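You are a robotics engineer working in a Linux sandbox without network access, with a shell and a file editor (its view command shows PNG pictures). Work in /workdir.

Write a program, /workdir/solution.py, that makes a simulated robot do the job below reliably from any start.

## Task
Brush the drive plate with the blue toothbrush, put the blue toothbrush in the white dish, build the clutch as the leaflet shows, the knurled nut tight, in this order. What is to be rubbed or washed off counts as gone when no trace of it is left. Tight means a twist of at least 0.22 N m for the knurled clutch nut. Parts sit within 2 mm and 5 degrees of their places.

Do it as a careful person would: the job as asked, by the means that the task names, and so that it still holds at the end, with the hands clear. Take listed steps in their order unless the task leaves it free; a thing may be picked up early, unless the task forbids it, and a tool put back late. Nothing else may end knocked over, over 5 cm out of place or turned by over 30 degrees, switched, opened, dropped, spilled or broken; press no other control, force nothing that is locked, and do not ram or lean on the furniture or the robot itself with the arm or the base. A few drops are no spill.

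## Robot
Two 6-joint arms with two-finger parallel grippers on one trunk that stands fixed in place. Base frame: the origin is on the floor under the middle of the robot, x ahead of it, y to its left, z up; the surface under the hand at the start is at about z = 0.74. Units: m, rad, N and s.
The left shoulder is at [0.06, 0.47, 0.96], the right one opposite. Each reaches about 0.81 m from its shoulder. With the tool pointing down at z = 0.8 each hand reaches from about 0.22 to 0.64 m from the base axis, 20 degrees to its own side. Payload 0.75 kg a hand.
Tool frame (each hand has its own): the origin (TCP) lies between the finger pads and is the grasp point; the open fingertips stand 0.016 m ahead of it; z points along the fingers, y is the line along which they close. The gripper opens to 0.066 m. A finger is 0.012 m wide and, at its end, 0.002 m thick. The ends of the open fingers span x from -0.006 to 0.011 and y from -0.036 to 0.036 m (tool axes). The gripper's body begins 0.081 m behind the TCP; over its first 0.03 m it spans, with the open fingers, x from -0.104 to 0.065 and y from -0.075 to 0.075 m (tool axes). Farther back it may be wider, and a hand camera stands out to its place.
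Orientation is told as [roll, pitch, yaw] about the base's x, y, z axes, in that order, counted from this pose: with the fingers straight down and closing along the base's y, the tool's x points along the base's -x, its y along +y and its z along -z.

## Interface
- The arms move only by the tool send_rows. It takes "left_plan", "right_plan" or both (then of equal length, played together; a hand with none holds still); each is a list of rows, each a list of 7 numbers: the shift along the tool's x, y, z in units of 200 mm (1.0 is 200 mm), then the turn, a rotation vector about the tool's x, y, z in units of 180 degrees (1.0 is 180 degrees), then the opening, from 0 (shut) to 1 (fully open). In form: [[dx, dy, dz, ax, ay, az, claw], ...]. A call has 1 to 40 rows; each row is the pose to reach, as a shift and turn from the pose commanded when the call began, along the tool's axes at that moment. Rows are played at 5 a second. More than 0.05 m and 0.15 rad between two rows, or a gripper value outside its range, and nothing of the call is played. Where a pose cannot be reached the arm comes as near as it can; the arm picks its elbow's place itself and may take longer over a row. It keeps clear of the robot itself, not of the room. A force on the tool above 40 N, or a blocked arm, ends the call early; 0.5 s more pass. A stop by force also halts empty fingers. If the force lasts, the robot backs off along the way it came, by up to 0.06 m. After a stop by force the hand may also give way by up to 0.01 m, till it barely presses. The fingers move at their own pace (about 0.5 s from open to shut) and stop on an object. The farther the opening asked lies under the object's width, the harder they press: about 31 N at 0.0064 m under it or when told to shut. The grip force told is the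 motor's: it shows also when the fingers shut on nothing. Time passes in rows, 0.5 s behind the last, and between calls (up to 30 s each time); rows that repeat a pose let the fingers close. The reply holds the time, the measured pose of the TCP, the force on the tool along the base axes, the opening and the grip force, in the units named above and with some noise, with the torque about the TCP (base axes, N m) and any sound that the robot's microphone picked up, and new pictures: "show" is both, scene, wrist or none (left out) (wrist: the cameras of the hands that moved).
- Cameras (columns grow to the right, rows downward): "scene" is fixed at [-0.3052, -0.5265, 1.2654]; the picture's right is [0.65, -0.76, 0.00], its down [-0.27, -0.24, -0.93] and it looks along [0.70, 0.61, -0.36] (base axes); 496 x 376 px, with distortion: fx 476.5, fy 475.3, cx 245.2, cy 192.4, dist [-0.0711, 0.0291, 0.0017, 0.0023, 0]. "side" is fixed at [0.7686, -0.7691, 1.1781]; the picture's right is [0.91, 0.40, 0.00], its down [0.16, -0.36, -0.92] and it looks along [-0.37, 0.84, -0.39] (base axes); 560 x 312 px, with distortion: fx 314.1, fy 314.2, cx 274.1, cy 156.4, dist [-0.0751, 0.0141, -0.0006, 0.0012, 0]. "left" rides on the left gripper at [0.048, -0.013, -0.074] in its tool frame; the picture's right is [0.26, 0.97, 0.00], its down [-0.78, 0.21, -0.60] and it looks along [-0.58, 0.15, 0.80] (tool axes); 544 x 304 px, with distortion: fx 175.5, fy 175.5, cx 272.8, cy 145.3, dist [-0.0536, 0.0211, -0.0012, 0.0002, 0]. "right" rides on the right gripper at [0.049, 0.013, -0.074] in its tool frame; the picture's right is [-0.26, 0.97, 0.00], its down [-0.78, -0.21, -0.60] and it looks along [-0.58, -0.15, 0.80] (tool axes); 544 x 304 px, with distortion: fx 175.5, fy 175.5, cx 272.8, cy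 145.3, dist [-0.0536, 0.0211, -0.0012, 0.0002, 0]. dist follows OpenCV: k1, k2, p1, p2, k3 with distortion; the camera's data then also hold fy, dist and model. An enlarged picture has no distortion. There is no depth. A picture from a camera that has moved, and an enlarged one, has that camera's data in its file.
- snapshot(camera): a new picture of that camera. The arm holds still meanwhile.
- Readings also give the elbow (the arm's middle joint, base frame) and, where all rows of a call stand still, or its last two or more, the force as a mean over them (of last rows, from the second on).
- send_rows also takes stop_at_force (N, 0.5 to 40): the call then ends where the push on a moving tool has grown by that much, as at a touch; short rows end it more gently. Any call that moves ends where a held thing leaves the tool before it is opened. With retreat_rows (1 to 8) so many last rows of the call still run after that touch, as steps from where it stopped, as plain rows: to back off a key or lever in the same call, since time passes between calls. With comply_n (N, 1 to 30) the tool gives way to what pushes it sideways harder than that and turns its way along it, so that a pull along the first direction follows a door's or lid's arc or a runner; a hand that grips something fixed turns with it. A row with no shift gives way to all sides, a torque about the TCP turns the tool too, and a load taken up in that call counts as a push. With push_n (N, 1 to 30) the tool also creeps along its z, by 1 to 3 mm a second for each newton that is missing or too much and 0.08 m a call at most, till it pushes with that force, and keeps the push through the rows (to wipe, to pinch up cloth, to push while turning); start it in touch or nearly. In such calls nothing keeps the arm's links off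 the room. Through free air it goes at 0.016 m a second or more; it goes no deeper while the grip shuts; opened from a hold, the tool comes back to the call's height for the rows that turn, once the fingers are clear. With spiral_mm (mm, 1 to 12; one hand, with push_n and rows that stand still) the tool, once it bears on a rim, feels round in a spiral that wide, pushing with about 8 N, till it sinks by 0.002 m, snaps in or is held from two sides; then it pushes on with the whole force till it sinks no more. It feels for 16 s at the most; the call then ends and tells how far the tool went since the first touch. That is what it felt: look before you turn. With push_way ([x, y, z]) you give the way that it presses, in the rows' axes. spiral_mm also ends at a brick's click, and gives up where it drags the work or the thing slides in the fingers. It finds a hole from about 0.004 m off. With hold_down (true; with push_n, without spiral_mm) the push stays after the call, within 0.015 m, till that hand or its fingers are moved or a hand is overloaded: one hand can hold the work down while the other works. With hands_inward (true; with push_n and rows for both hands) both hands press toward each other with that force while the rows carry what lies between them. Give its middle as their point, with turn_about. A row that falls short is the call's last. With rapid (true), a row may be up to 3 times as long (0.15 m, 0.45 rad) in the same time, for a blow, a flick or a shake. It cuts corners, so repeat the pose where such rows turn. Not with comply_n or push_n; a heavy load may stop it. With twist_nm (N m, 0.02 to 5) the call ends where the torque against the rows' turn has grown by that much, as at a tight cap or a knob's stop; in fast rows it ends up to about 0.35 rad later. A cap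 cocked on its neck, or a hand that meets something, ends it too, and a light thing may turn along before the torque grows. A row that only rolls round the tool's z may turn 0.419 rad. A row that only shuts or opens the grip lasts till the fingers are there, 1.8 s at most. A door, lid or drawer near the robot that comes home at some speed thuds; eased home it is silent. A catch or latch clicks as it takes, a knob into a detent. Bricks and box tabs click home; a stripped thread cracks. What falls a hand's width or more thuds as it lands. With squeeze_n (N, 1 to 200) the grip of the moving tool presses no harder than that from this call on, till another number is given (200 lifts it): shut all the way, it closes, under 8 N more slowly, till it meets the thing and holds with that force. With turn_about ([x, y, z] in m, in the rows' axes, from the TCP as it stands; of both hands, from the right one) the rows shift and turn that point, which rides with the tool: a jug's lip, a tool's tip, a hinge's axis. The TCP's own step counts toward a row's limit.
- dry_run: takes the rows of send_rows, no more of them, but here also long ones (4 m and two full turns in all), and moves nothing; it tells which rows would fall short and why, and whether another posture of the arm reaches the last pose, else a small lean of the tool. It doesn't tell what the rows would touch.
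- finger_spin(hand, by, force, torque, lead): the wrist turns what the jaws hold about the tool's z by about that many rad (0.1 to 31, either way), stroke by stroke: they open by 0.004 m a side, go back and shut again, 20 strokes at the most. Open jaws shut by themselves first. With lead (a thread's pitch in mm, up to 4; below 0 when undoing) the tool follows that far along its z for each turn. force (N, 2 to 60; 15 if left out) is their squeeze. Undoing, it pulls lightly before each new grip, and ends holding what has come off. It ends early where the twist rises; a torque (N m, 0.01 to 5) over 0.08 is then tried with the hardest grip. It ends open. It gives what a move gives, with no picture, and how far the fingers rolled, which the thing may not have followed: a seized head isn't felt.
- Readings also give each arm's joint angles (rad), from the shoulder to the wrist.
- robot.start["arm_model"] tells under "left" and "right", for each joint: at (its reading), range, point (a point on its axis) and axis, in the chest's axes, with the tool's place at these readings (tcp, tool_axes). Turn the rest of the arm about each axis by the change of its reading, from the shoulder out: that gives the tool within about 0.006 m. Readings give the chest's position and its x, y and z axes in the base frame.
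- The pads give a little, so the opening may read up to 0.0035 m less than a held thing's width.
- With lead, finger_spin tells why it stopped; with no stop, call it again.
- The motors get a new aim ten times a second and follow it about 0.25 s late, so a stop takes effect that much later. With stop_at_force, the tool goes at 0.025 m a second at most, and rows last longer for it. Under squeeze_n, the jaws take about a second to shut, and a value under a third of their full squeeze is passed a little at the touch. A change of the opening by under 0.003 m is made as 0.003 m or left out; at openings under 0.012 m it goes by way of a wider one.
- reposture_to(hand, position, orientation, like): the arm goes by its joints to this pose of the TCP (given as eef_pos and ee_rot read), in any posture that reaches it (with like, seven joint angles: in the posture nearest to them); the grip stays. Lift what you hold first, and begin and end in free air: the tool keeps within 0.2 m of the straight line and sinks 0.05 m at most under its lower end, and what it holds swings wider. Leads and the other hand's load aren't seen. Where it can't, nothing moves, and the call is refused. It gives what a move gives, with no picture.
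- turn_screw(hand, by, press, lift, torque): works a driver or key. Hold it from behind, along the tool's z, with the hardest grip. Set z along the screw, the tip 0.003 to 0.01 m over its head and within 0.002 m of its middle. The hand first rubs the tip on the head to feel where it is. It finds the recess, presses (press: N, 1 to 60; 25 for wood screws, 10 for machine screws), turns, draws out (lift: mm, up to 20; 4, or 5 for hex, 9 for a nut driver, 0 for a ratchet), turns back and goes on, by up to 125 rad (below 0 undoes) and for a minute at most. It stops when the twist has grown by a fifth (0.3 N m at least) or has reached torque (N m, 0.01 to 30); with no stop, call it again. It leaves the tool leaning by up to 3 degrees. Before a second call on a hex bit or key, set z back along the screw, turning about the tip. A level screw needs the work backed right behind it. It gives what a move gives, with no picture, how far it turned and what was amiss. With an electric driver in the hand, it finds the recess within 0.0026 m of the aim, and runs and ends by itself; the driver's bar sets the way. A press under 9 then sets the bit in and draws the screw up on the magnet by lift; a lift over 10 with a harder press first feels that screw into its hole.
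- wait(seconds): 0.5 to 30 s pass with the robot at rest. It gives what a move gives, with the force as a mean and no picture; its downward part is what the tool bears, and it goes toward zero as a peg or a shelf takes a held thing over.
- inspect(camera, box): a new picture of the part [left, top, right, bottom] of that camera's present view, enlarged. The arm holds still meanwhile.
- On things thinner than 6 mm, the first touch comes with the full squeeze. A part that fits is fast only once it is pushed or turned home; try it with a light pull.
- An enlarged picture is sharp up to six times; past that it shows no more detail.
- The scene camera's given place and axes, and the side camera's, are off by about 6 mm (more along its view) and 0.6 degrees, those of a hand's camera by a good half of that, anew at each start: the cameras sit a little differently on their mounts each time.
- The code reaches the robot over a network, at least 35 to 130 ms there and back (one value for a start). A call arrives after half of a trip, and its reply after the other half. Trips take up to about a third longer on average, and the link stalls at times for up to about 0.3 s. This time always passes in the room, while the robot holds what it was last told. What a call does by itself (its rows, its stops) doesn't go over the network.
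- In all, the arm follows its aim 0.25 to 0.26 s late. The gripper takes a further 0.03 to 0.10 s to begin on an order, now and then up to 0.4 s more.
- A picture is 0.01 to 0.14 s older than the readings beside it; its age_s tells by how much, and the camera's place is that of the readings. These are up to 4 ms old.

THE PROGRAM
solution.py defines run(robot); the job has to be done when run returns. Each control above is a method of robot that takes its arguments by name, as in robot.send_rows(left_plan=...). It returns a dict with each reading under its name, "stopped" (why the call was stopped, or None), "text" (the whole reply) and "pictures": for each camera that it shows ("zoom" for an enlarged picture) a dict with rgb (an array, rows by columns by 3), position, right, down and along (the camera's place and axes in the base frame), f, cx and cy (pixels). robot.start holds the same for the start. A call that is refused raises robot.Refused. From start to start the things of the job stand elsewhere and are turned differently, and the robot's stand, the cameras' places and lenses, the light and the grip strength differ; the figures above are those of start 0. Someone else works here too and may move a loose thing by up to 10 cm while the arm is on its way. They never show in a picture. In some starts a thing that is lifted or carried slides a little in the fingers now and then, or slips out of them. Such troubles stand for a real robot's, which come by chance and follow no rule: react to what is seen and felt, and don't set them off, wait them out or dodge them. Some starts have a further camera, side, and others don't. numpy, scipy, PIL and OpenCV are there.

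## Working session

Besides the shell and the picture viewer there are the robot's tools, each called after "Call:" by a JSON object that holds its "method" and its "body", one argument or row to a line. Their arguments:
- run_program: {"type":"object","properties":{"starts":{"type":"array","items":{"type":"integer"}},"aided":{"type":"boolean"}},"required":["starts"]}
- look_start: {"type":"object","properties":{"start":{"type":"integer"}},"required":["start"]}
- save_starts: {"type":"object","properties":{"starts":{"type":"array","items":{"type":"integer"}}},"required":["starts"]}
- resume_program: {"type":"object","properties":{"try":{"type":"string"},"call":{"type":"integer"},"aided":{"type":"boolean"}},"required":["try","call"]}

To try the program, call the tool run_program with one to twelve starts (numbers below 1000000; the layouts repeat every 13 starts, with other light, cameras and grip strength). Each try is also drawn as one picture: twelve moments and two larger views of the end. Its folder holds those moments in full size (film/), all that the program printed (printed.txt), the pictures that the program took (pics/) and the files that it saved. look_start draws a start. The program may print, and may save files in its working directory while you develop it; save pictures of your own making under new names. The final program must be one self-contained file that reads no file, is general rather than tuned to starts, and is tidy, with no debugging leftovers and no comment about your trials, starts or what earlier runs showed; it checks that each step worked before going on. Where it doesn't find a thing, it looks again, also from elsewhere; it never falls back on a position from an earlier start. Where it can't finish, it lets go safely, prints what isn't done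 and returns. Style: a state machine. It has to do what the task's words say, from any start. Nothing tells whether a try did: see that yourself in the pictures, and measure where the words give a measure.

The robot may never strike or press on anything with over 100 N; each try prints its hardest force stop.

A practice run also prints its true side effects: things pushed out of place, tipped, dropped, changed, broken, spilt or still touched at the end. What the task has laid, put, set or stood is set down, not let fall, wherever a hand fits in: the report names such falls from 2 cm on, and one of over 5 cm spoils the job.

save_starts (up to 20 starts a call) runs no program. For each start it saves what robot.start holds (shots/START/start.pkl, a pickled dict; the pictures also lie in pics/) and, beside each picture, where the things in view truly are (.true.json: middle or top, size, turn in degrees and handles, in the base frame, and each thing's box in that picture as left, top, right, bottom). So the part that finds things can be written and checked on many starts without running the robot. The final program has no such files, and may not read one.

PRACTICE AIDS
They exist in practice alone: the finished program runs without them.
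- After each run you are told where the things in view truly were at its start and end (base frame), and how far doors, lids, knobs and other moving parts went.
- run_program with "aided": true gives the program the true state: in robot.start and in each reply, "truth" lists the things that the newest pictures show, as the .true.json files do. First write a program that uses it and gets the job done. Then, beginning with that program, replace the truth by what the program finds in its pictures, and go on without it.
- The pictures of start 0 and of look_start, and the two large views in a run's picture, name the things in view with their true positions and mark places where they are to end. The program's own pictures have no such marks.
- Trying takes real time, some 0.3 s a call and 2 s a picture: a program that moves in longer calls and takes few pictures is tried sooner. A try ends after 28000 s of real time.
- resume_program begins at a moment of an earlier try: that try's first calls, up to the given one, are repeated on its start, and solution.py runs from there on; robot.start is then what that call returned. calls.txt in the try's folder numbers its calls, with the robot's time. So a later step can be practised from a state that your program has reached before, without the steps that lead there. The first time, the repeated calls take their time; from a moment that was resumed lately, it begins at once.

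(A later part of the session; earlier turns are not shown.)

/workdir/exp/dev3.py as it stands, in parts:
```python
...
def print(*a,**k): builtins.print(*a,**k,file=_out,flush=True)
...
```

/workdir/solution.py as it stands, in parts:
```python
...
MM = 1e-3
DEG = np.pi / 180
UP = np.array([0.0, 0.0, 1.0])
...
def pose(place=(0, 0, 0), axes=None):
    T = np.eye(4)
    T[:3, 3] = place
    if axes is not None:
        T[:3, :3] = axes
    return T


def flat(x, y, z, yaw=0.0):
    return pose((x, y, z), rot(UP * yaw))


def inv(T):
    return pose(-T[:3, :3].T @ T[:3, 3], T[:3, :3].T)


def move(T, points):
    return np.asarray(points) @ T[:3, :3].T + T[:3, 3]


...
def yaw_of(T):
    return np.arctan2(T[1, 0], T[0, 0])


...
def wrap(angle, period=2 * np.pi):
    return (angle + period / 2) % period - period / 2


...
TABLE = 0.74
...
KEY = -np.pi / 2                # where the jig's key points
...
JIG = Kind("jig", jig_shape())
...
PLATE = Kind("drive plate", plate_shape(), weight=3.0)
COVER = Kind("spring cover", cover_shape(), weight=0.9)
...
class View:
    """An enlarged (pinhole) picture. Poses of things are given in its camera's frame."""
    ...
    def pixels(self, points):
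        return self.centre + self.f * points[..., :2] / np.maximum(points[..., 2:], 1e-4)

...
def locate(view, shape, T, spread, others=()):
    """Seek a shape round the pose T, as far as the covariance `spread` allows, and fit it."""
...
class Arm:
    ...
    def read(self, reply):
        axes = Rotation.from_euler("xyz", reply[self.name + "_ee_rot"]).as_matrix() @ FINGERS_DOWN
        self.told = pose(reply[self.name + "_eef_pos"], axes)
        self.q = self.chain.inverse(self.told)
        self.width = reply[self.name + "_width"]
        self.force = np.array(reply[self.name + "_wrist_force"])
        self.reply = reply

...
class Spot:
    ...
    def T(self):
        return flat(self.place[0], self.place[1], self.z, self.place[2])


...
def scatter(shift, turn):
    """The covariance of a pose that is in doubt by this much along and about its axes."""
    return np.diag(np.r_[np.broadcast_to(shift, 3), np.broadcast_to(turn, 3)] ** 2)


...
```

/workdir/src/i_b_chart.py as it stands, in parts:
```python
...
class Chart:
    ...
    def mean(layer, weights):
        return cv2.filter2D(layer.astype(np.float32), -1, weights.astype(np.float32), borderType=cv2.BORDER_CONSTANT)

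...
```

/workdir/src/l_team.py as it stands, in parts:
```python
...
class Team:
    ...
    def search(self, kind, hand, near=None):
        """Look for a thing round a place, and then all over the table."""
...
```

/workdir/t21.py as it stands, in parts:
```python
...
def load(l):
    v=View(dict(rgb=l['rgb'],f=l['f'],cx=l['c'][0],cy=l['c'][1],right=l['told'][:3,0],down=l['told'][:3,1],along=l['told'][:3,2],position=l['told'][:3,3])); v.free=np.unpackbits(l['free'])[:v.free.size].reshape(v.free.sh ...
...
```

View /workdir/v/a.png

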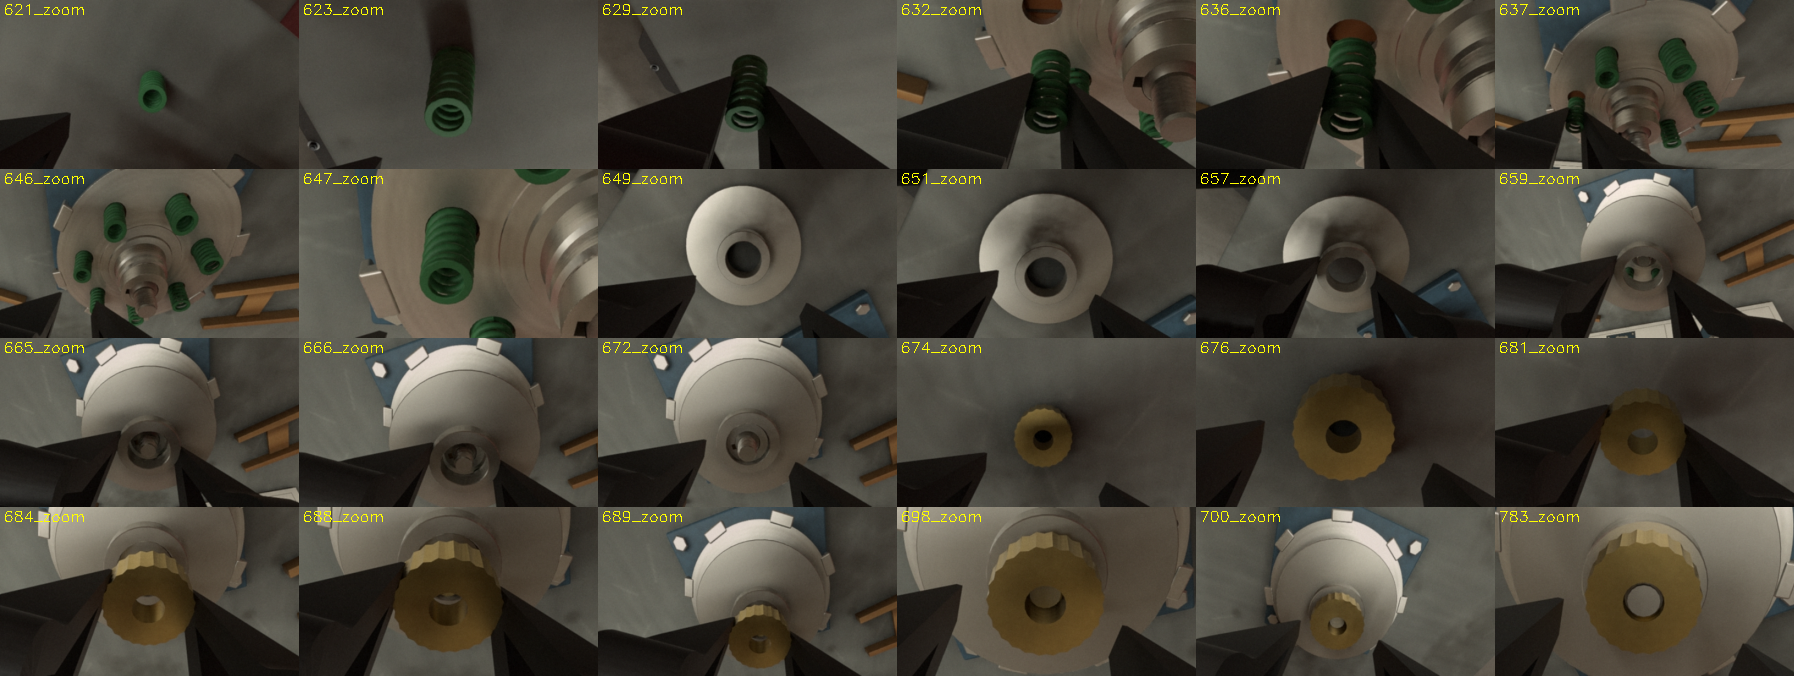

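```bash
cd /workdir && cp solution.py /tmp/sol.py && cat lib.py | head -20; cat > t58.py <<'EOF'
import json,sys,glob,os
exec(open('solution.py').read())
np.set_printoptions(precision=2,suppress=True,linewidth=170)
def view_of(f):
    p=json.load(open(f[:-3]+'json')); p['rgb']=cv2.imread(f)[:,:,::-1].copy(); return View(p)
ims=[]
def go(run,xy,first):
    jig=flat(*xy,TABLE); pl=jig@flat(0,0,52.4*MM,KEY)
    for f in sorted(glob.glob(f'runs/{run}/pics/*_zoom.png'),key=lambda f:int(os.path.basename(f).split('_')[0]))[-first:]:
        v=view_of(f); b=inv(v.told)
        m=move(b,pl[:3,3]); px=v.pixels(m)
        if m[2]<0 or v.f*57*MM/m[2]>330 or abs(px[0]-272)>150 or abs(px[1]-150)>170: continue
        g=cv2.cvtColor(v.rgb,cv2.COLOR_RGB2GRAY); v.free=(cv2.dilate((cv2.blur(g,(5,5))<0.33*np.median(g)).astype(np.uint8),np.ones((5,5)))==0).astype(np.uint8)
        hid=[(PLATE.shape,b@pl)]
        p=locate(v,PLATE.shape,b@pl,scatter(8*MM,np.array([2,2,3])*DEG)); p=locate(v,PLATE.shape,p.T,scatter(2*MM,np.array([1,1,2])*DEG))
        J=p.T@inv(flat(0,0,52.4*MM,KEY))
        j=locate(v,JIG.shape,J,scatter(.4*MM,np.array([.5,.5,2])*DEG),[(PLATE.shape,p.T),(COVER.shape,p.T@pose(UP*25*MM))])
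        print(run,os.path.basename(f),'plate %.2f %d jig %.2f %d'%(p.share,p.count,j.share,j.count),'askew %.1f'%(wrap(yaw_of(inv(j.T)@p.T)-KEY)/DEG),'told yaw %.1f'%(yaw_of(v.told@p.T)/DEG),'jig told %.1f'%(yaw_of(v.told@j.T)/DEG))
go('053_start400',(.47,.12),40); go('053_start404',(.62,.07),60)
EOF
timeout 200 python3 t58.py
```

```text
import glob,os
for _f in sorted(glob.glob('/workdir/src/[a-z]_*.py')): exec(compile(open(_f).read(),_f,'exec'),globals())
053_start400 577_zoom.png plate 0.59 103 jig 0.79 28 askew -0.3 told yaw -88.2 jig told 2.0
053_start400 587_zoom.png plate 0.68 129 jig 0.63 27 askew -0.6 told yaw -89.2 jig told 1.4
053_start400 611_zoom.png plate 0.60 99 jig 0.88 28 askew -0.0 told yaw -88.8 jig told 1.2
053_start400 617_zoom.png plate 0.39 74 jig 0.16 6 askew -0.3 told yaw -90.6 jig told -0.4
053_start400 637_zoom.png plate 0.28 55 jig 0.26 7 askew 2.0 told yaw -89.5 jig told -1.4
053_start400 646_zoom.png plate 0.57 143 jig 0.71 39 askew -0.6 told yaw -88.9 jig told 1.7
053_start400 659_zoom.png plate 0.24 77 jig 0.43 34 askew -1.1 told yaw -89.0 jig told 2.1
053_start400 665_zoom.png plate 0.23 72 jig 0.43 28 askew -0.6 told yaw -89.1 jig told 1.4
053_start400 666_zoom.png plate 0.25 74 jig 0.43 29 askew -0.7 told yaw -89.1 jig told 1.6
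053_start400 672_zoom.png plate 0.27 87 jig 0.49 34 askew -0.3 told yaw -89.1 jig told 1.2
053_start400 684_zoom.png plate 0.12 27 jig 0.06 3 askew 0.8 told yaw -89.2 jig told -0.1
053_start400 688_zoom.png plate 0.13 24 jig 0.12 5 askew 1.4 told yaw -86.8 jig told 1.8
053_start400 689_zoom.png plate 0.30 96 jig 0.50 38 askew -0.2 told yaw -89.2 jig told 1.0
053_start400 698_zoom.png plate 0.17 33 jig 0.25 13 askew -1.3 told yaw -88.2 jig told 3.2
053_start400 700_zoom.png plate 0.35 118 jig 0.64 53 askew -0.2 told yaw -89.0 jig told 1.2
053_start400 783_zoom.png plate 0.09 14 jig 0.06 3 askew -1.0 told yaw -94.6 jig told -3.6
053_start404 585_zoom.png plate 0.56 114 jig 0.54 26 askew -0.8 told yaw -89.9 jig told 0.9
053_start404 591_zoom.png plate 0.63 161 jig 0.84 38 askew -0.5 told yaw -89.6 jig told 0.9
053_start404 613_zoom.png plate 0.62 107 jig 0.71 10 askew 0.1 told yaw -89.3 jig told 0.6
053_start404 622_zoom.png plate 0.73 144 jig 0.87 33 askew -1.0 told yaw -90.5 jig told 0.5
053_start404 644_zoom.png plate 0.24 59 jig 0.32 6 askew 0.1 told yaw -89.3 jig told 0.7
053_start404 653_zoom.png plate 0.30 72 jig 0.25 7 askew 0.1 told yaw -90.0 jig told 0.0
053_start404 656_zoom.png plate 0.71 187 jig 0.77 50 askew -1.4 told yaw -91.0 jig told 0.4
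053_start404 677_zoom.png plate 0.27 32 jig 0.28 5 askew 0.0 told yaw -88.7 jig told 1.4
053_start404 689_zoom.png plate 0.58 109 jig 0.85 34 askew -0.3 told yaw -90.4 jig told -0.1
053_start404 709_zoom.png plate 0.60 81 jig 0.73 13 askew -1.9 told yaw -90.0 jig told 1.9
053_start404 724_zoom.png plate 0.57 99 jig 0.90 36 askew -1.0 told yaw -90.3 jig told 0.7
053_start404 732_zoom.png plate 0.55 118 jig 0.56 9 askew -0.5 told yaw -90.4 jig told 0.1
053_start404 736_zoom.png plate 0.48 84 jig 0.85 35 askew 0.2 told yaw -89.3 jig told 0.4
053_start404 748_zoom.png plate 0.24 42 jig 0.23 9 askew -0.2 told yaw -89.1 jig told 1.0
053_start404 754_zoom.png plate 0.14 31 jig 0.22 2 askew 0.0 told yaw -88.7 jig told 1.6
053_start404 755_zoom.png plate 0.30 59 jig 0.80 32 askew 0.4 told yaw -89.3 jig told 0.4
053_start404 775_zoom.png plate 0.12 28 jig 0.04 1 askew 1.1 told yaw -83.9 jig told 5.3
053_start404 795_zoom.png plate 0.12 28 jig 0.29 9 askew -0.1 told yaw -83.7 jig told 6.4
053_start404 807_zoom.png plate 0.20 45 jig 0.20 6 askew -0.0 told yaw -92.0 jig told -2.2
053_start404 1044_zoom.png plate 0.07 10 jig 0.05 2 askew -0.4 told yaw -97.6 jig told -7.2
```

```bash
cd /workdir && grep -n -B2 -A14 "def twisting" src/j_plan.py; grep -n -A22 "def turns" src/j_plan.py;  grep -n -A22 "def coaxing" src/j_plan.py; cat src/g_arm.py | sed -n 1,230p; cat exp/sq.py; for f in runs/04[08]*/out.txt; do echo $f $(grep -E "sight drive plate" $f | tail -1 | grep -o 'y-[0-9]*/-[0-9]*'); done
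```

```text
224-        return grip if cost < np.inf else None
225-
226:    def twisting(self, hand, plate):
227-        """The grip on the hub of the seated drive plate, higher than its springs; None if there is none."""
228-        grips = [Grip(shifted(grip.T, UP * 8.5 * MM), grip.width, 7 * MM, grip.cost, 1.5 * MM)
229-                 for grip in usual_grips(PLATE)]
230-        cost, grip = min(((self.taking(hand, plate, grip), grip) for grip in grips), key=lambda option: option[0])
231-        return grip if cost < np.inf else None
232-
233-    def righting(self, hand, brush, grasp):
234-        """The cost of laying a fallen toothbrush on its bristles, and the best place for its head."""
235-        path = righting_path(grasp)[::-3]
236-        body = np.vstack([move(T, np.r_[BODY, WRIST]) for T in path])
237-        strip = np.mgrid[-185:32:12, -6:7:12, 4:5].reshape(3, -1).T * MM
238-        best, ground = (np.inf, None), outline_of(self.world.ground)
239-        for x, y, yaw in product(np.arange(0.2, 0.75, 0.02), np.arange(-0.6, 0.3, 0.02), HEADINGS):
240-            place, cost = flat(x, y, TABLE, yaw), 0.0
285:    def turns(self, hand, nut):
286-        """The grip on the nut that allows the longest turns, and the yaws from and to which it turns."""
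287-        home, options = hand.bearing(nut.middle), []
288-        for tilt in TILTS:
289-            grasp, ends = pinch((0, 0, 9 * MM), 0, tilt, 3.5 * MM), []
290-            for way in (5 * DEG, -5 * DEG):
291-                yaw = home
292-                while abs(yaw - home) < 2.3 and self.cost(hand, flat(*nut.T[:3, 3], yaw + way) @ grasp,
293-                                                          NUT_OPENING, 10 * MM, nut) < 6:
294-                    yaw += way
295-                ends.append(yaw)
296-            options.append((ends[0] - ends[1] - tilt, grasp, *ends))
297-        return max(options, key=lambda option: option[0])[1:]
298-
299-
300-ALIKE = np.repeat([10 * MM, 0.3], 3)        # poses that differ by less count as the same
301-NUT_OPENING = 46 * MM
302-LEAN = 4.3 * DEG            # of a disc that lies on the drive plate's rim
209:    def coaxing(self, hand, disc):
210-        """The grip, in the jig's frame, whose inner finger stands on the hub within the high side
211-        of a hanging disc, and draws that side over the hub's edge as it closes; None if there is none."""
212-        jig = self.world.one(JIG).T
213-        T, options = inv(jig) @ disc.T, []
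214-        high = -T[:2, 3] - 40 * MM * T[:2, 2]
215-        for aside, side, tilt in product(np.array([0, -15, 15, -30, 30]) * DEG, (1, -1), TILTS):
216-            angle = np.arctan2(high[1], high[0]) + aside
217-            start = (WALL_GRIPS[disc.kind][0][0] - 3.5) * MM + T[:3, 3] @ polar(1, angle)
218-            pull, low = min(32 * MM - start, 16 * MM), HUB_TOP + 0.8 * MM
219-            grip = Grip(pinch(polar(start + pull + 15 * MM, angle, low + MM), angle + side * np.pi / 2, tilt, low),
220-                        30 * MM, pull, flush=True)
221-            cost = self.cost(hand, jig @ grip.T, grip.opening, 30 * MM, disc)
222-            options.append((cost + 6 * aside ** 2 + tilt ** 2, grip))
223-        cost, grip = min(options, key=lambda option: option[0])
224-        return grip if cost < np.inf else None
225-
226-    def twisting(self, hand, plate):
227-        """The grip on the hub of the seated drive plate, higher than its springs; None if there is none."""
228-        grips = [Grip(shifted(grip.T, UP * 8.5 * MM), grip.width, 7 * MM, grip.cost, 1.5 * MM)
229-                 for grip in usual_grips(PLATE)]
230-        cost, grip = min(((self.taking(hand, plate, grip), grip) for grip in grips), key=lambda option: option[0])
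231-        return grip if cost < np.inf else None

# ----------------------------------------------------------------------------- the arms

class Arm:
    """One arm: its readings, the errors found in them, and its moves.

    Poses are true ones. `errors` holds the joints' offsets (6), the base's shift and
    tilt (5) and the camera's place on its mount (6).
    """

    ERROR_SPREAD = np.r_[np.array([1.2, 1, 1, 4, 1.5, 4]) * DEG, np.array([3, 3, 4]) * MM,
                         np.full(2, 0.3 * DEG), np.array([4, 4, 7]) * MM, np.full(3, 0.4 * DEG)]
    PLAY = np.array([0.07, 0.85, 0.3, 0.1, 0.15, 0.1]) * DEG      # lag of each joint by friction
    SAG = np.array([0, -0.7, 0.1, 0, -0.2, 0]) * DEG              # and by the arm's weight
    RUN_UP = np.array([0.35, 0.3, 0.4, 0.5, 0.5, 0.5]) * DEG
    GIVE = 0.32 * DEG           # of the shoulder, for each newton in the hand
    STRETCH = 0.594             # the farthest that the wrist goes from the shoulder
    REACH = 0.745               # and the farthest that a slanting hand takes things from
    TOUCH = 4.0                 # friction alone reads as less upward force than this

    def __init__(self, robot, name):
        self.robot, self.name = robot, name
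        start = robot.start
        self.chain = Chain(start["arm_model"][name], np.array(start["chest position"]).round(2))
        self.lens = start["pictures"][name]
        self.read(start)
        self.told_mount = inv(self.told) @ View(self.lens).told
        self.errors = np.zeros(len(self.ERROR_SPREAD))
        self.claw = min(1.0, self.width / OPENING + 0.01)
        self.lag = np.c_[self.SAG, self.PLAY]           # per joint: steady part, part by direction
        self.lag_doubt = np.array([np.diag([0.5 * DEG, 0.25 * p]) ** 2 for p in self.PLAY])
        self.side = np.zeros(6)                         # which way each joint last went
        self.aim, self.goal = self.told, self.q

    def read(self, reply):
        axes = Rotation.from_euler("xyz", reply[self.name + "_ee_rot"]).as_matrix() @ FINGERS_DOWN
        self.told = pose(reply[self.name + "_eef_pos"], axes)
        self.q = self.chain.inverse(self.told)
        self.width = reply[self.name + "_width"]
        self.force = np.array(reply[self.name + "_wrist_force"])
        self.reply = reply

    def says(self, words):
        return words in self.reply["text"]

    # -- the calibrated model

    @property
    def base(self):
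        foot = self.chain.shoulder
        return pose(foot) @ nudge(np.r_[self.errors[6:11], 0]) @ pose(-foot)

    @property
    def mount(self):
        return self.told_mount @ nudge(self.errors[11:])

    def tool_at(self, q):
        return self.base @ self.chain.forward(q + self.errors[:6])[0]

    @property
    def tool(self):
        return self.tool_at(self.q)

    def joints_for(self, T):
        return self.chain.inverse(inv(self.base) @ T) - self.errors[:6]

    def camera_at(self, q):
        """The camera's pose, and its twist about the origin per joint angle and per error."""
        T, points, axes = self.chain.forward(q + self.errors[:6])
        camera = self.base @ T @ self.mount
        by_joint = np.c_[np.cross(points, axes), axes].T
        by_base = carry(pose(self.chain.shoulder))[:, :5]
        return camera, by_joint, np.c_[by_joint, by_base, carry(camera)]

    def strain(self, T, twist=1.7):
        """How awkward a pose is for the arm; infinite if it is out of reach or twists the forearm too far."""
        told = inv(self.base) @ T
        stretch = self.chain.stretch(told)
        if not 0.17 < stretch < self.STRETCH:
            return np.inf
        q = self.chain.inverse(told) - self.errors[:6]
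        low, high = self.chain.limits.T
        if np.any((q < low + 0.05) | (q > high - 0.05)) or q[4] < 0.3 or abs(q[3]) > twist:
            return np.inf
        return (max(0, (stretch - 0.56) / 0.034) ** 2 + max(0, (0.8 - q[4]) / 0.4) ** 2
                + 0.5 * q[3] ** 2 + 0.1 * q[5] ** 2)

    # -- moves

    def send(self, route, learn=None, **options):
        """Play joint angles as rows, each led by the lag that its joints will have."""
        aims, last, pace = [], self.aim, 3 if options.get("rapid") else 1
        for q in route:
            self.side = np.clip(self.side + (q - self.goal) / (0.06 * DEG), -1, 1)
            self.goal = q
            aim = self.chain.forward(q + self.lag[:, 0] + self.lag[:, 1] * self.side)[0]
            step = step_of(inv(last) @ aim)
            count = 1 + int(max(length(step[:3]) / 0.048, length(step[3:]) / 0.145) / pace)
            aims += [last @ nudge(step * (k + 1) / count) for k in range(count)]
            last = aim
        rows = []
        for aim in aims:
            step = step_of(inv(self.aim) @ aim)
            rows.append([*(step[:3] / 0.2).tolist(), *(step[3:] / np.pi).tolist(), self.claw])
            if len(rows) == 40 or length(step[3:]) > 2.5 or aim is aims[-1]:
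                self.read(self.robot.send_rows(**{self.name + "_plan": rows}, **options))
                self.aim, rows = aim, []
                if self.reply["stopped"] or self.says("commanded pose is now") or self.says("out of reach"):
                    self.resume()
                    return False
        if learn is not None and self.force[2] < self.TOUCH:
            self.learn(learn)
        return True

    def resume(self):
        """Take up from the readings after the robot has moved the arm by itself."""
        self.side, self.goal, self.aim = np.zeros(6), self.q, self.told
        self.lag_doubt[:, 0, 0] += (0.3 * self.PLAY) ** 2

    def learn(self, travel):
        """Correct the joints' lags by how far they came to rest from their goal."""
        for j, miss in enumerate(self.goal - self.q):
            doubt, h = self.lag_doubt[j], np.array([1.0, self.side[j]])
            doubt[0, 0] += (0.1 * DEG) ** 2 * (0.5 + 10 * travel)
            gain = doubt @ h / (h @ doubt @ h + (0.13 * DEG) ** 2)
            self.lag[j] += gain * np.clip(miss, -2 * DEG, 2 * DEG)
            doubt -= np.outer(gain, h @ doubt)
        play = np.clip(self.lag[:, 1], self.PLAY - 0.1 * DEG, 1.5 * self.PLAY)
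        self.lag = np.c_[self.lag[:, 0] + (self.lag[:, 1] - play) * self.side, play]

    def burden(self, weight):
        """Allow for the shoulder's sag under a weight that is taken up or, below 0, put off."""
        self.lag[1, 0] -= weight * self.GIVE
        self.lag_doubt[1, 0, 0] += (0.5 * weight * self.GIVE) ** 2

    def line(self, T, step, start=None):
        """Joint angles along a straight line of the tool."""
        start = self.tool_at(self.goal) if start is None else start
        shift, turn = T[:3, 3] - start[:3, 3], rotvec(T @ inv(start))
        count = int(np.ceil(max(length(shift) / step, length(turn) / 0.13, 1)))
        return [self.joints_for(pose(start[:3, 3] + shift * t, rot(turn * t) @ start[:3, :3]))
                for t in np.arange(1, count + 1) / count]

    def sweep(self, q):
        """Joint angles along a straight line of the joints."""
        change = q - self.goal
        count = int(np.ceil(max(np.abs(change) @ [0.65, 0.65, 0.4, 0.2, 0.2, 0] / 0.035,
                                length(change) / 0.12, 1)))
        return list(self.goal + np.outer(np.arange(1, count + 1) / count, change))

    def slide(self, T, step, **options):
        route = self.line(T, step)
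        return self.send(route + route[-1:], **options)

    def stroke(self, T, height, free=False):
        """Come down on a pose from above. The joints stick, so each takes a run-up and arrives
        from a known side. A stroke that touches nothing teaches how far they lag."""
        heights = np.r_[np.linspace(height, 2.5 * MM, 1 + int(height / (4 * MM))), 1 * MM, 0, 0]
        down = [self.joints_for(shifted(T, UP * z)) for z in heights]
        start = down[0] - np.where(down[-1] >= down[0], 1, -1) * self.RUN_UP
        route = self.line(shifted(T, UP * height), 8 * MM)[:-1] + [start, start] + down
        return self.send(route, learn=0.1 if free else None)

    def miss(self, T, point=TIP):
        """By what a point of the hand is off from where it would be at this pose."""
        return move(self.tool, point) - move(T, point)

    def poise(self, T, point=TIP, within=0.7 * MM):
        """Repeat strokes in free air until they end close to the pose."""
        for _ in range(4):
            if not self.stroke(T, 9 * MM, free=True):
                return False
            if length(self.miss(T, point)) < within:
                break
        return True

    def ease(self):
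        """Take the strain off the shoulder, which would else creep on or keep pressing."""
        self.side[1] *= 0.4
        self.goal = np.r_[self.goal[0], self.q[1], self.goal[2:]]

    def raised(self, T, lift):
        """The pose that much higher, drawn in as far as the arm's reach demands."""
        inward = unit(np.r_[(self.chain.shoulder - T[:3, 3])[:2], 0])
        for pull in np.arange(0, 0.2, 0.003):
            high = shifted(T, UP * lift + inward * pull)
            if self.chain.stretch(inv(self.base) @ high) < self.STRETCH + 3 * MM:
                break
        return high

    def grip(self, width, rows=4, **options):
        self.claw = float(np.clip(width / OPENING, 0, 1))
        return self.send([self.goal] * rows, **options)

    def bearing(self, point):
        """The direction from the shoulder to a point."""
        return np.arctan2(*(point - self.chain.shoulder)[1::-1])

    # -- pictures

    def look(self, points=None, margin=0.1, zoom=6.0):
        """A picture from the hand's camera, enlarged round points given in the camera's frame."""
        size = np.array(self.lens["rgb"].shape[1::-1], float)
        low, span = np.zeros(2), size
        if points is not None:
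            xy = points[:, :2] / np.maximum(points[:, 2:], 0.02)
            square = np.minimum(np.sum(xy ** 2, 1, keepdims=True), 3)
            xy *= 1 + self.lens["dist"][0] * square + self.lens["dist"][1] * square ** 2
            pixels = np.clip(xy * self.lens["f"] + [self.lens["cx"], self.lens["cy"]], 0, size)
            span = size * np.clip(np.max(np.ptp(pixels, axis=0) / size) * (1 + margin), 1 / zoom, 1)
            low = np.clip((pixels.min(0) + pixels.max(0) - span) / 2, 0, size - span)
        box = [int(v) for v in np.round(np.r_[low, low + span])]
        view = View(self.robot.inspect(camera=self.name, box=box)["pictures"]["zoom"])
        view.q = self.chain.inverse(view.told @ inv(self.told_mount))
        return view

# ---- no brushing; the plate is turned off and squared again; the nut's tightness is probed
Dev.brush=lambda s:s.begin(s.build)
TARGETS=[2.2,0,-2.2,0]
_askew=Job.askew
Dev.askew=property(lambda s:_askew.fget(s)-TARGETS[0]*DEG if TARGETS else _askew.fget(s))
def _truths(s,tag):
    h=s.left; h.view(s.world.one(PLATE).middle,0.2); h.picture(s.world.one(PLATE).points,20*MM)
    f=lambda n:[(*np.round(np.array(t['centre'])*1e3).astype(int).tolist(),t['yaw'],t.get('tilt')) for t in truth(h.robot.last,n)]
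    print('  TRUE',tag,'est %.1f'%(_askew.fget(s)/DEG),'plate',f('drive plate'),'fr',f('friction disc'),'springs',[(x[0],x[1],x[2],x[4]) for x in f('clutch spring')])
def _sq(s):
    print('\n== square_plate t=%.0f'%s.left.reply['time'],'target',TARGETS[0],'askew %.1f'%(s.askew/DEG))
    nxt=Job.square_plate(s)
    if nxt==s.build:
        _truths(s,TARGETS.pop(0))
        if TARGETS: return s.begin(s.square_plate)
    return nxt
Dev.square_plate=_sq
_tw=Planner.twisting
def _t2(s,hand,plate):
    g=_tw(s,hand,plate); print('  twisting',g and (desc(hand,plate.T@g.T),'%.1f'%s.taking(hand,plate,g))); return g
Planner.twisting=_t2
def _probe(s):
    hand,jig,nut=s.left,s.world.one(JIG),s.world.one(NUT)
    grasp,first,last=s.planner.turns(hand,nut)
    at=lambda yaw,lift=0:flat(*move(jig.T,UP*(NUT_HOME+lift)),yaw)@grasp
    def see():
        hand.claw=NUT_OPENING/OPENING; hand.travel(at(first,30*MM)); hand.picture(nut.points,30*MM)
        return [t['yaw'] for t in truth(hand.robot.last,'knurled clutch nut')]
    print('  PROBE start',see())
    for twist in (.15,.22,.28,.34,.42):
        hand.poise(at(first,6*MM)); hand.poise(at(first,.5*MM),within=1.2*MM); hand.ease(); hand.grip(0); t0=np.array(hand.reply['left_torque']); w=hand.width
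        ok=hand.send([hand.joints_for(at(y,-.6*MM)) for y in np.arange(first,max(last,first-.75),-.02)[1:]],twist_nm=twist)
        st=(first-yaw_of(hand.tool@inv(grasp))+.5)%(2*np.pi)-.5; t1=np.array(hand.reply['left_torque'])
        hand.release(NUT_OPENING,30*MM)
        print('  PROBE twist',twist,'arrived',ok,'stroke %.1f'%(st/DEG),'w%.1f'%(w*1e3),t0,t1,'nut',see())
    return s.begin(s.finish)
_tight=Dev.tighten
def _tg(s):
    nxt=_tight(s)
    return _probe(s) if nxt==s.finish else nxt
Dev.tighten=_tg
runs/040_start81/out.txt y-90/-90
runs/040_start82/out.txt y-91/-91
runs/040_start84/out.txt y-90/-89
runs/040_start89/out.txt y-89/-88
runs/048_start79/out.txt y-90/-90
runs/048_start81/out.txt y-90/-90
runs/048_start83/out.txt y-90/-90
runs/048_start85/out.txt y-90/-90
```

```bash
cd /workdir && ls runs/053_start400; cat > t59.py <<'EOF'
import pickle,glob,re,numpy as np
def tr(l,n):
    t=l.get('truth') or []; t=t if isinstance(t,list) else t['things']
    return [x for x in t if x['name']==n]
for f in sorted(glob.glob('runs/0[1-4]*/out.txt')):
    txt=open(f).read()
    if '== tighten' not in txt: continue
    try: D=pickle.load(open(f[:-7]+'log.pkl','rb'))['log']
    except Exception: continue
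    part=txt[txt.index('== tighten'):]
    m=re.search(r'\n  (\d+) sight',part)
    if not m: continue
    i=int(m.group(1))
    def st(l): 
        sp=tr(l,'clutch spring'); P=tr(l,'drive plate')
        if not P: return '-'
        c=np.array(P[0]['centre'][:2]); a=[(np.degrees(np.arctan2(*(np.array(s['centre'][:2])-c)[::-1]))+94.35+25.714)%51.4286-25.714 for s in sp]
        return 'P%s C%s N%s spr%.1f tilt%s'%(P[0]['yaw'],[x['yaw'] for x in tr(l,'spring cover')],[(x['yaw'],x['centre'][2]) for x in tr(l,'knurled clutch nut')],np.mean(a) if a else np.nan,max([s.get('tilt') or 0 for s in sp],default='-'))
    j=[k for k in range(i,len(D)) if D[k]['tag'].startswith('sight_knurled')]
    if not j: continue
    turns=re.findall(r'  turn (\S+) (\S+) (\S+) \[(.*?)\] \[(.*?)\] \[(.*?)\] w(\S+)',part)
    print(f[5:-8],st(D[i]),'->',st(D[j[0]]))
    print('     ',' '.join('%.0f/z%.1f/F%.0f/t%.2f'%(float(t[0]),float(t[3].split()[2]),float(t[5].split()[2]),float(t[4].split()[2])/1e3) for t in turns[-5:]),'total',turns[-1][1] if turns else '','zmin',min([float(t[3].split()[2]) for t in turns],default=0))
EOF
timeout 200 python3 t59.py
```

```text
calls.txt
film
film.png
pics
printed.txt
solution.py
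024_start104 P-90.0 C[127.0] N[(37.0, 0.844)] spr0.5 tilt0 -> P-90.0 C[127.0] N[(53.0, 0.837)] spr0.5 tilt0
      268/z0.6/F-2/t0.04 268/z-0.1/F-2/t0.01 268/z-0.4/F2/t0.05 254/z0.2/F1/t-0.24 31/z0.4/F0/t-0.08 total 2130.0 zmin -1.1
024_start111 P-91.0 C[-143.0] N[(58.0, 0.844)] spr-0.8 tilt0 -> P-91.0 C[-142.0] N[(65.0, 0.837)] spr-0.8 tilt1
      268/z0.1/F2/t0.01 268/z0.2/F-7/t0.02 266/z-0.8/F-5/t0.32 12/z-0.3/F3/t-0.06 12/z0.2/F2/t0.00 total 2152.7 zmin -0.8
026_start24 P-90.0 C[77.0] N[(156.0, 0.844)] spr0.6 tilt0 -> P-90.0 C[78.0] N[(168.0, 0.837)] spr0.7 tilt0
      268/z0.8/F4/t0.04 268/z0.3/F3/t0.06 268/z0.5/F3/t0.08 263/z-0.3/F2/t-0.30 9/z0.5/F2/t-0.03 total 2137.4 zmin -0.7
026_start33 P-87.0 C[-144.0] N[(55.0, 0.844)] spr3.0 tilt0 -> P-87.0 C[-144.0] N[(66.0, 0.837)] spr3.0 tilt1
      268/z0.1/F2/t0.00 268/z0.9/F4/t0.04 266/z-2.1/F-3/t0.37 10/z0.5/F2/t-0.02 10/z1.1/F1/t0.01 total 2151.1 zmin -2.1
031_start42 P-89.0 C[-77.0] N[(-9.0, 0.844)] spr0.7 tilt0 -> P-90.0 C[-78.0] N[(-46.0, 0.837)] spr-0.1 tilt0
      134/z-0.2/F0/t0.09 134/z1.3/F1/t0.06 133/z1.6/F2/t0.17 56/z0.8/F-1/t-0.23 14/z0.8/F0/t-0.08 total 2188.9 zmin -1.6
031_start45 P-90.0 C[-112.0] N[(-75.0, 0.844)] spr0.2 tilt0 -> P-90.0 C[-112.0] N[(-59.0, 0.837)] spr0.4 tilt0
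      268/z0.7/F2/t0.06 267/z-0.3/F0/t0.07 267/z0.4/F1/t0.07 264/z0.4/F0/t-0.23 -2/z-0.7/F-0/t0.05 total 2136.4 zmin -0.7
032_start57 P-90.0 C[159.0] N[(-51.0, 0.844)] spr0.3 tilt0 -> P-90.0 C[160.0] N[(-41.0, 0.837)] spr1.0 tilt1
      268/z-0.7/F-1/t0.04 268/z-0.8/F0/t0.06 268/z-0.6/F1/t0.05 252/z0.0/F2/t-0.26 36/z0.2/F2/t-0.04 total 2126.0 zmin -0.8
032_start61 P-90.0 C[127.0] N[(-52.0, 0.844)] spr0.0 tilt0 -> P-90.0 C[127.0] N[(-40.0, 0.837)] spr0.3 tilt0
      268/z0.4/F-0/t0.03 268/z-0.3/F-6/t0.04 268/z-0.2/F2/t0.08 242/z-1.8/F1/t-0.17 25/z0.2/F-0/t-0.02 total 2117.5 zmin -1.8
034_start66 P-90.0 C[-96.0] N[(-141.0, 0.844)] spr0.0 tilt0 -> P-91.0 C[-98.0] N[(158.0, 0.837)] spr-1.2 tilt0
      74/z3.0/F2/t0.18 74/z3.2/F4/t0.20 73/z-0.8/F4/t0.23 55/z-0.6/F4/t0.06 6/z-2.6/F-0/t-0.06 total 2276.7 zmin -2.6
034_start67 P-91.0 C[-111.0] N[(33.0, 0.844)] spr-0.9 tilt0 -> P-91.0 C[-111.0] N[(46.0, 0.837)] spr-0.9 tilt0
      268/z0.0/F0/t0.08 268/z-0.5/F-1/t0.00 268/z-0.8/F1/t0.06 248/z-0.0/F2/t-0.26 30/z0.3/F3/t-0.06 total 2123.2 zmin -0.8
034_start77 P-90.0 C[-143.0] N[(-159.0, 0.844)] spr0.4 tilt0 -> P-90.0 C[-143.0] N[(-157.0, 0.837)] spr0.3 tilt0
      268/z0.2/F-2/t0.02 268/z-0.8/F0/t0.09 266/z-0.5/F-1/t0.32 9/z0.4/F-1/t-0.26 17/z0.1/F-0/t-0.02 total 2148.8 zmin -0.8
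036_start78 P-89.0 C[129.0] N[(23.0, 0.844)] spr1.4 tilt0 -> P-90.0 C[125.0] N[(-35.0, 0.837)] spr-0.6 tilt0
      268/z0.3/F-3/t0.04 268/z-0.7/F-4/t0.01 267/z-0.8/F-2/t0.10 59/z-0.9/F1/t-0.19 30/z0.2/F2/t0.02 total 2200.5 zmin -0.9
036_start85 P-90.0 C[-143.0] N[(84.0, 0.844)] spr0.5 tilt0 -> P-90.0 C[-143.0] N[(97.0, 0.837)] spr0.3 tilt1
      268/z-0.5/F-2/t0.06 268/z0.5/F2/t0.05 267/z0.1/F0/t0.10 19/z0.2/F-2/t-0.37 24/z-0.3/F-1/t-0.06 total 2160.8 zmin -1.2
036_start88 P-90.0 C[-32.0] N[(-23.0, 0.844)] spr0.8 tilt0 -> P-90.0 C[-32.0] N[(-9.0, 0.837)] spr1.0 tilt0
      268/z-0.6/F-0/t0.04 268/z-0.6/F0/t0.05 268/z0.3/F-1/t0.08 261/z-1.0/F3/t-0.22 -2/z1.6/F2/t0.03 total 2136.4 zmin -1.0
040_start81 P-90.0 C[-78.0] N[(-7.0, 0.844)] spr0.2 tilt0 -> P-90.0 C[-77.0] N[(-67.0, 0.837)] spr0.2 tilt0
      127/z0.2/F1/t0.07 66/z0.4/F0/t-0.34 55/z0.3/F4/t0.20 29/z-0.2/F-1/t-0.34 31/z0.1/F0/t-0.12 total 2175.4 zmin -1.2
040_start82 P-91.0 C[173.0] N[(4.0, 0.844)] spr-0.7 tilt0 -> P-91.0 C[173.0] N[(15.0, 0.837)] spr-0.7 tilt0
      267/z0.5/F0/t0.05 268/z0.9/F0/t0.03 266/z-0.1/F-4/t0.29 18/z0.4/F0/t-0.12 16/z0.8/F-2/t0.01 total 2157.7 zmin -0.3
040_start84 P-90.0 C[-111.0] N[(-75.0, 0.844)] spr0.2 tilt0 -> P-90.0 C[-111.0] N[(-58.0, 0.837)] spr0.3 tilt0
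      268/z-0.1/F0/t0.04 268/z-0.1/F-0/t0.05 268/z0.3/F0/t0.05 263/z1.0/F2/t-0.17 1/z-0.3/F2/t-0.02 total 2137.1 zmin -0.3
040_start89 P-89.0 C[84.0] N[(173.0, 0.844)] spr1.8 tilt0 -> P-89.0 C[84.0] N[(-180.0, 0.837)] spr1.6 tilt0
      268/z0.1/F1/t0.01 268/z0.3/F-2/t0.02 268/z0.3/F-3/t0.02 244/z0.3/F2/t-0.30 34/z0.4/F1/t-0.01 total 2119.9 zmin -0.3
041_start79 P-89.0 C[-95.0] N[(-141.0, 0.844)] spr0.8 tilt0 -> P-91.0 C[-88.0] N[(137.0, 0.837)] spr-1.9 tilt0
      74/z3.1/F4/t0.21 33/z1.3/F1/t-0.17 54/z-1.3/F-2/t0.49 25/z-2.7/F-6/t-0.28 26/z2.8/F-5/t-0.28 total 2270.8 zmin -2.7
041_start83 P-90.0 C[162.0] N[(-51.0, 0.844)] spr0.4 tilt0 -> P-90.0 C[162.0] N[(-51.0, 0.837)] spr0.3 tilt1
      268/z0.2/F-0/t0.05 267/z-0.2/F-1/t0.09 267/z0.0/F-5/t0.05 250/z0.8/F1/t-0.16 47/z0.3/F-1/t-0.01 total 2123.3 zmin -0.3
041_start86 P-90.0 C[129.0] N[(-141.0, 0.844)] spr0.2 tilt0 -> P-90.0 C[129.0] N[(-147.0, 0.837)] spr0.2 tilt0
      268/z1.5/F-0/t0.04 268/z-0.3/F0/t0.04 268/z0.9/F1/t0.03 260/z0.2/F-0/t-0.39 6/z-0.3/F1/t-0.05 total 2135.7 zmin -2.1
041_start87 P-90.0 C[143.0] N[(-67.0, 0.844)] spr-0.2 tilt0 -> P-90.0 C[143.0] N[(-53.0, 0.837)] spr-0.2 tilt0
      268/z-0.5/F-1/t0.02 268/z-2.2/F1/t0.05 268/z0.7/F3/t0.07 261/z1.3/F1/t-0.23 0/z-0.1/F3/t-0.09 total 2135.3 zmin -2.2
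048_start79 P-90.0 C[-111.0] N[(-141.0, 0.844)] spr-0.0 tilt0 -> P-89.0 C[-104.0] N[(-155.0, 0.837)] spr1.0 tilt0
      75/z0.7/F5/t0.12 25/z0.6/F-3/t-0.05 54/z-0.4/F-1/t0.78 1/z-2.8/F-2/t-0.55 5/z0.6/F-2/t0.00 total 2164.9 zmin -4.3
048_start81 P-90.0 C[-78.0] N[(-8.0, 0.844)] spr-0.9 tilt0 -> P-90.0 C[-78.0] N[(-70.0, 0.837)] spr-0.9 tilt0
      56/z-0.3/F3/t0.22 3/z0.3/F-3/t-0.15 56/z-0.8/F3/t0.19 40/z-1.8/F1/t-0.05 1/z0.7/F0/t-0.12 total 2245.3 zmin -1.8
048_start83 P-90.0 C[173.0] N[(-51.0, 0.844)] spr-0.2 tilt0 -> P-90.0 C[173.0] N[(-41.0, 0.837)] spr-0.0 tilt1
      268/z0.5/F-0/t0.04 268/z0.6/F-1/t0.08 268/z0.7/F0/t0.06 256/z-0.1/F0/t-0.32 37/z0.4/F0/t-0.02 total 2129.6 zmin -0.2
048_start85 P-90.0 C[-144.0] N[(84.0, 0.844)] spr0.7 tilt0 -> P-90.0 C[-144.0] N[(84.0, 0.837)] spr0.7 tilt1
      268/z0.7/F-0/t0.08 268/z-1.0/F0/t0.05 266/z-0.4/F0/t0.31 35/z-0.7/F1/t-0.35 -1/z1.0/F-0/t0.01 total 2174.7 zmin -1.0
```

```bash
cd /workdir && for s in 400 401 402 403; do echo "-- $s"; tail -26 runs/053_start$s/calls.txt | awk '{if(p)printf "%.1f%s ",$2-p,($4=="send_rows"?"":"*"); p=$2} END{print ""}'; done; for s in 301; do tail -26 runs/049_start$s/calls.txt | awk '{if(p)printf "%.1f%s ",$2-p,($4=="send_rows"?"":"*"); p=$2} END{print ""}'; done; for d in runs/*_start205 runs/*_start211; do echo $d; tail -26 $d/calls.txt | awk '{if(p)printf "%.1f%s ",$2-p,($4=="send_rows"?"":"*"); p=$2} END{print ""}'; done;  echo 036_78; tail -26 runs/036_start78/calls.txt | awk '{if(p)printf "%.1f%s ",$2-p,($4=="send_rows"?"":"*"); p=$2} END{print ""}'; awk '/== tighten/{f=1} f' runs/036_start78/out.txt | cut -c1-200 | tail -14; awk '/== tighten/{f=1} f' runs/048_start81/out.txt | cut -c1-200 | grep -v TEXT | tail -18;  awk '/== tighten/{f=1} f' runs/048_start83/out.txt | cut -c1-200 |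 grep -v TEXT| tail -10
```

```text
-- 400
4.5 3.8 2.2 2.2 2.1 2.4 2.4 1.3 4.6 3.8 2.0 2.3 2.1 1.4 5.1 1.1 1.8 1.3 8.9 1.2 1.3 2.0 0.1* 8.7 3.3 
-- 401
2.4 2.4 1.5 4.6 4.2 1.5 2.4 2.2 2.4 2.5 1.4 1.2 1.3 1.2 2.4 2.5 2.4 1.4 3.2 1.2 1.5 2.2 0.1* 8.8 3.3 
-- 402
1.8 2.2 2.2 2.3 1.4 4.6 3.8 1.3 2.2 2.2 2.4 1.3 4.6 4.0 1.2 2.2 2.0 1.3 2.7 1.1 1.4 2.2 0.0* 8.7 2.0 
-- 403
2.2 2.2 1.4 4.6 3.8 1.3 2.2 2.2 1.4 4.5 4.2 1.2 2.2 2.2 2.4 2.3 2.4 1.4 5.0 1.1 1.4 2.2 0.1* 8.7 2.2 
2.5 2.6 1.4 4.7 3.9 1.5 2.2 2.3 2.4 1.5 3.9 1.3 1.8 2.5 2.6 2.4 2.5 1.4 6.1 1.3 1.5 2.3 0.1* 8.9 2.0 
runs/046_start205
2.2 2.4 2.1 2.4 2.4 2.3 2.4 1.3 4.6 4.3 1.2 2.2 1.9 2.4 2.3 2.4 2.4 1.3 7.7 1.2 1.3 2.2 0.1* 8.7 3.6 
runs/047_start211
1.4 1.4 1.1 1.2 2.4 2.3 2.4 1.4 1.1 1.1 1.2 2.4 1.3 1.4 1.1 1.3 2.3 1.4 2.8 1.2 1.3 2.0 0.1* 8.7 4.8 
036_78
2.2 2.4 2.4 2.5 2.4 1.4 4.7 3.8 1.5 2.2 2.2 1.4 3.8 1.2 1.6 2.5 2.4 1.4 6.6 1.2 1.5 2.2 0.1* 8.8 2.2 
  turn 267.6 267.8 260.0 [1.2 0.7 0.6] [290. 220.   0.] [ 8.3 -5.2  0.2] w32.8
  turn 267.9 535.4 260.0 [0.4 0.  0.5] [150.  80.  50.] [ 3.8 -3.2 -1.3] w32.6
  turn 267.9 803.3 260.0 [-0.2  0.2 -0.5] [ 110. -110.   60.] [ 3.1 -3.6  0. ] w32.6
  turn 267.8 1071.2 260.0 [-0.1 -0.1 -0.4] [310. 200.  60.] [ 6.8 -4.1  0.4] w32.6
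  turn 267.7 1339.0 260.0 [1.1 0.4 0.3] [-270.  -90.   40.] [ 4.4 -1.3 -3. ] w32.8
  turn 267.5 1606.7 260.0 [ 0.7  0.4 -0.7] [-260. -250.   10.] [ 2.1 -0.8 -4.1] w32.8
  turn 267.3 1874.2 260.0 [ 0.2  0.1 -0.8] [300. 190. 100.] [ 9.6 -5.6 -1.7] w32.6
   TEXT stopped in row 9 (left hand): the torque grew by the amount asked; the commanded pose is now the measured one
  turn 59.0 2141.5 260.0 [ 0.6  0.4 -0.9] [  30.  130. -190.] [ 2.5 -2.   1.1] w32.8
   TEXT stopped in row 21 (left hand): the torque grew by the amount asked; the commanded pose is now the measured one
  turn 30.2 2200.5 360.0 [0.2 0.2 0.2] [ 30. 220.  20.] [ 2.5 -2.   2.4] w32.8
  186 sight knurled nut 0.65 65 [ 0.  -0.9  0.5 -0.3 -0.  -0.1]  T(520,220,97) d[ 1 -1  1] y-35/0 t0
== finish t=1788 cpu 82 
The job is done.
  turn 126.3 1772.2 260.0 [-0.5 -0.7  0.1] [-140. -260.   50.] [-6.3  3.3  0.3] w32.7
  turn 126.7 1898.5 260.0 [-0.4 -0.8  0.2] [ -60. -370.   80.] [-8.   5.2  0.5] w32.7
  turn 65.9 2025.1 260.0 [ 1.1 -0.5  2.4] [-140.  240. -180.] [-1.8  1.1  0.2] w32.7
  turn 55.6 2091.0 360.0 [-6.9  3.3 -0.3] [150.  40. 220.] [-9.5  5.2  3.1] w34.2
  turn 2.6 2146.6 260.0 [-1.3  0.   0.3] [   0.  -10. -150.] [-5.2  5.3 -2.7] w35.2
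  turn 55.7 2149.2 360.0 [-7.8  3.8 -0.8] [270. 150. 190.] [-6.6  2.6  3. ] w33.5
  turn 40.4 2204.9 260.0 [-7.4  0.9 -1.8] [-60.  60. -50.] [-8.5  6.6  0.6] w33.3
  turn 1.2 2245.3 360.0 [0.4 0.7 0.7] [ -70. -190. -120.] [-4.6  5.7  0.2] w34.8
  176 sight knurled nut 0.72 66 [-1.1  0.   0.2  0.4  0.1 -0.1]  T(570,120,97) d[2 1 0] y-70/0 t0
  turns tilt 35 range 140
  PROBE start [-70.0]
  PROBE twist 0.15 arrived False stroke 0.1 w33.9 [0.03 0.1  0.19] [ 0.   -0.11 -0.07] nut [-70.0]
  PROBE twist 0.22 arrived False stroke 0.1 w33.9 [-0.05  0.09  0.07] [ 0.01 -0.16 -0.04] nut [-70.0]
  PROBE twist 0.28 arrived False stroke 0.1 w33.9 [-0.2  -0.06 -0.04] [ 0.02 -0.17 -0.06] nut [-70.0]
  PROBE twist 0.34 arrived False stroke 0.2 w33.8 [-0.1  -0.07  0.05] [ 0.02 -0.15 -0.06] nut [-70.0]
  PROBE twist 0.42 arrived False stroke 0.6 w33.9 [ 0.09 -0.08  0.1 ] [-0.04 -0.1  -0.06] nut [-70.0]
== finish t=1860 cpu 92 
Not done: brush the drive plate; put the toothbrush in the dish.
  155 sight knurled nut 0.68 67 [-0.1 -0.3  0.6  0.4  0.3 -0. ]  T(520,220,97) d[1 3 1] y-41/0 t0
  turns tilt 0 range 270
  PROBE start [-41.0]
  PROBE twist 0.15 arrived False stroke 0.3 w34.2 [0.06 0.   0.01] [-0.02 -0.22  0.  ] nut [-41.0]
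  PROBE twist 0.22 arrived False stroke 0.7 w34.2 [-0.09 -0.16  0.04] [-0.01 -0.17 -0.03] nut [-42.0]
  PROBE twist 0.28 arrived False stroke -0.0 w34.0 [ 0.02 -0.05  0.09] [-0.06  0.16  0.01] nut [-42.0]
  PROBE twist 0.34 arrived False stroke 0.4 w34.1 [ 0.07  0.18 -0.02] [-0.01 -0.2   0.01] nut [-43.0]
  PROBE twist 0.42 arrived True stroke 40.7 w33.9 [0.05 0.12 0.06] [0.05 0.2  0.15] nut [-49.0]
== finish t=1204 cpu 54 
Not done: brush the drive plate; put the toothbrush in the dish.
```

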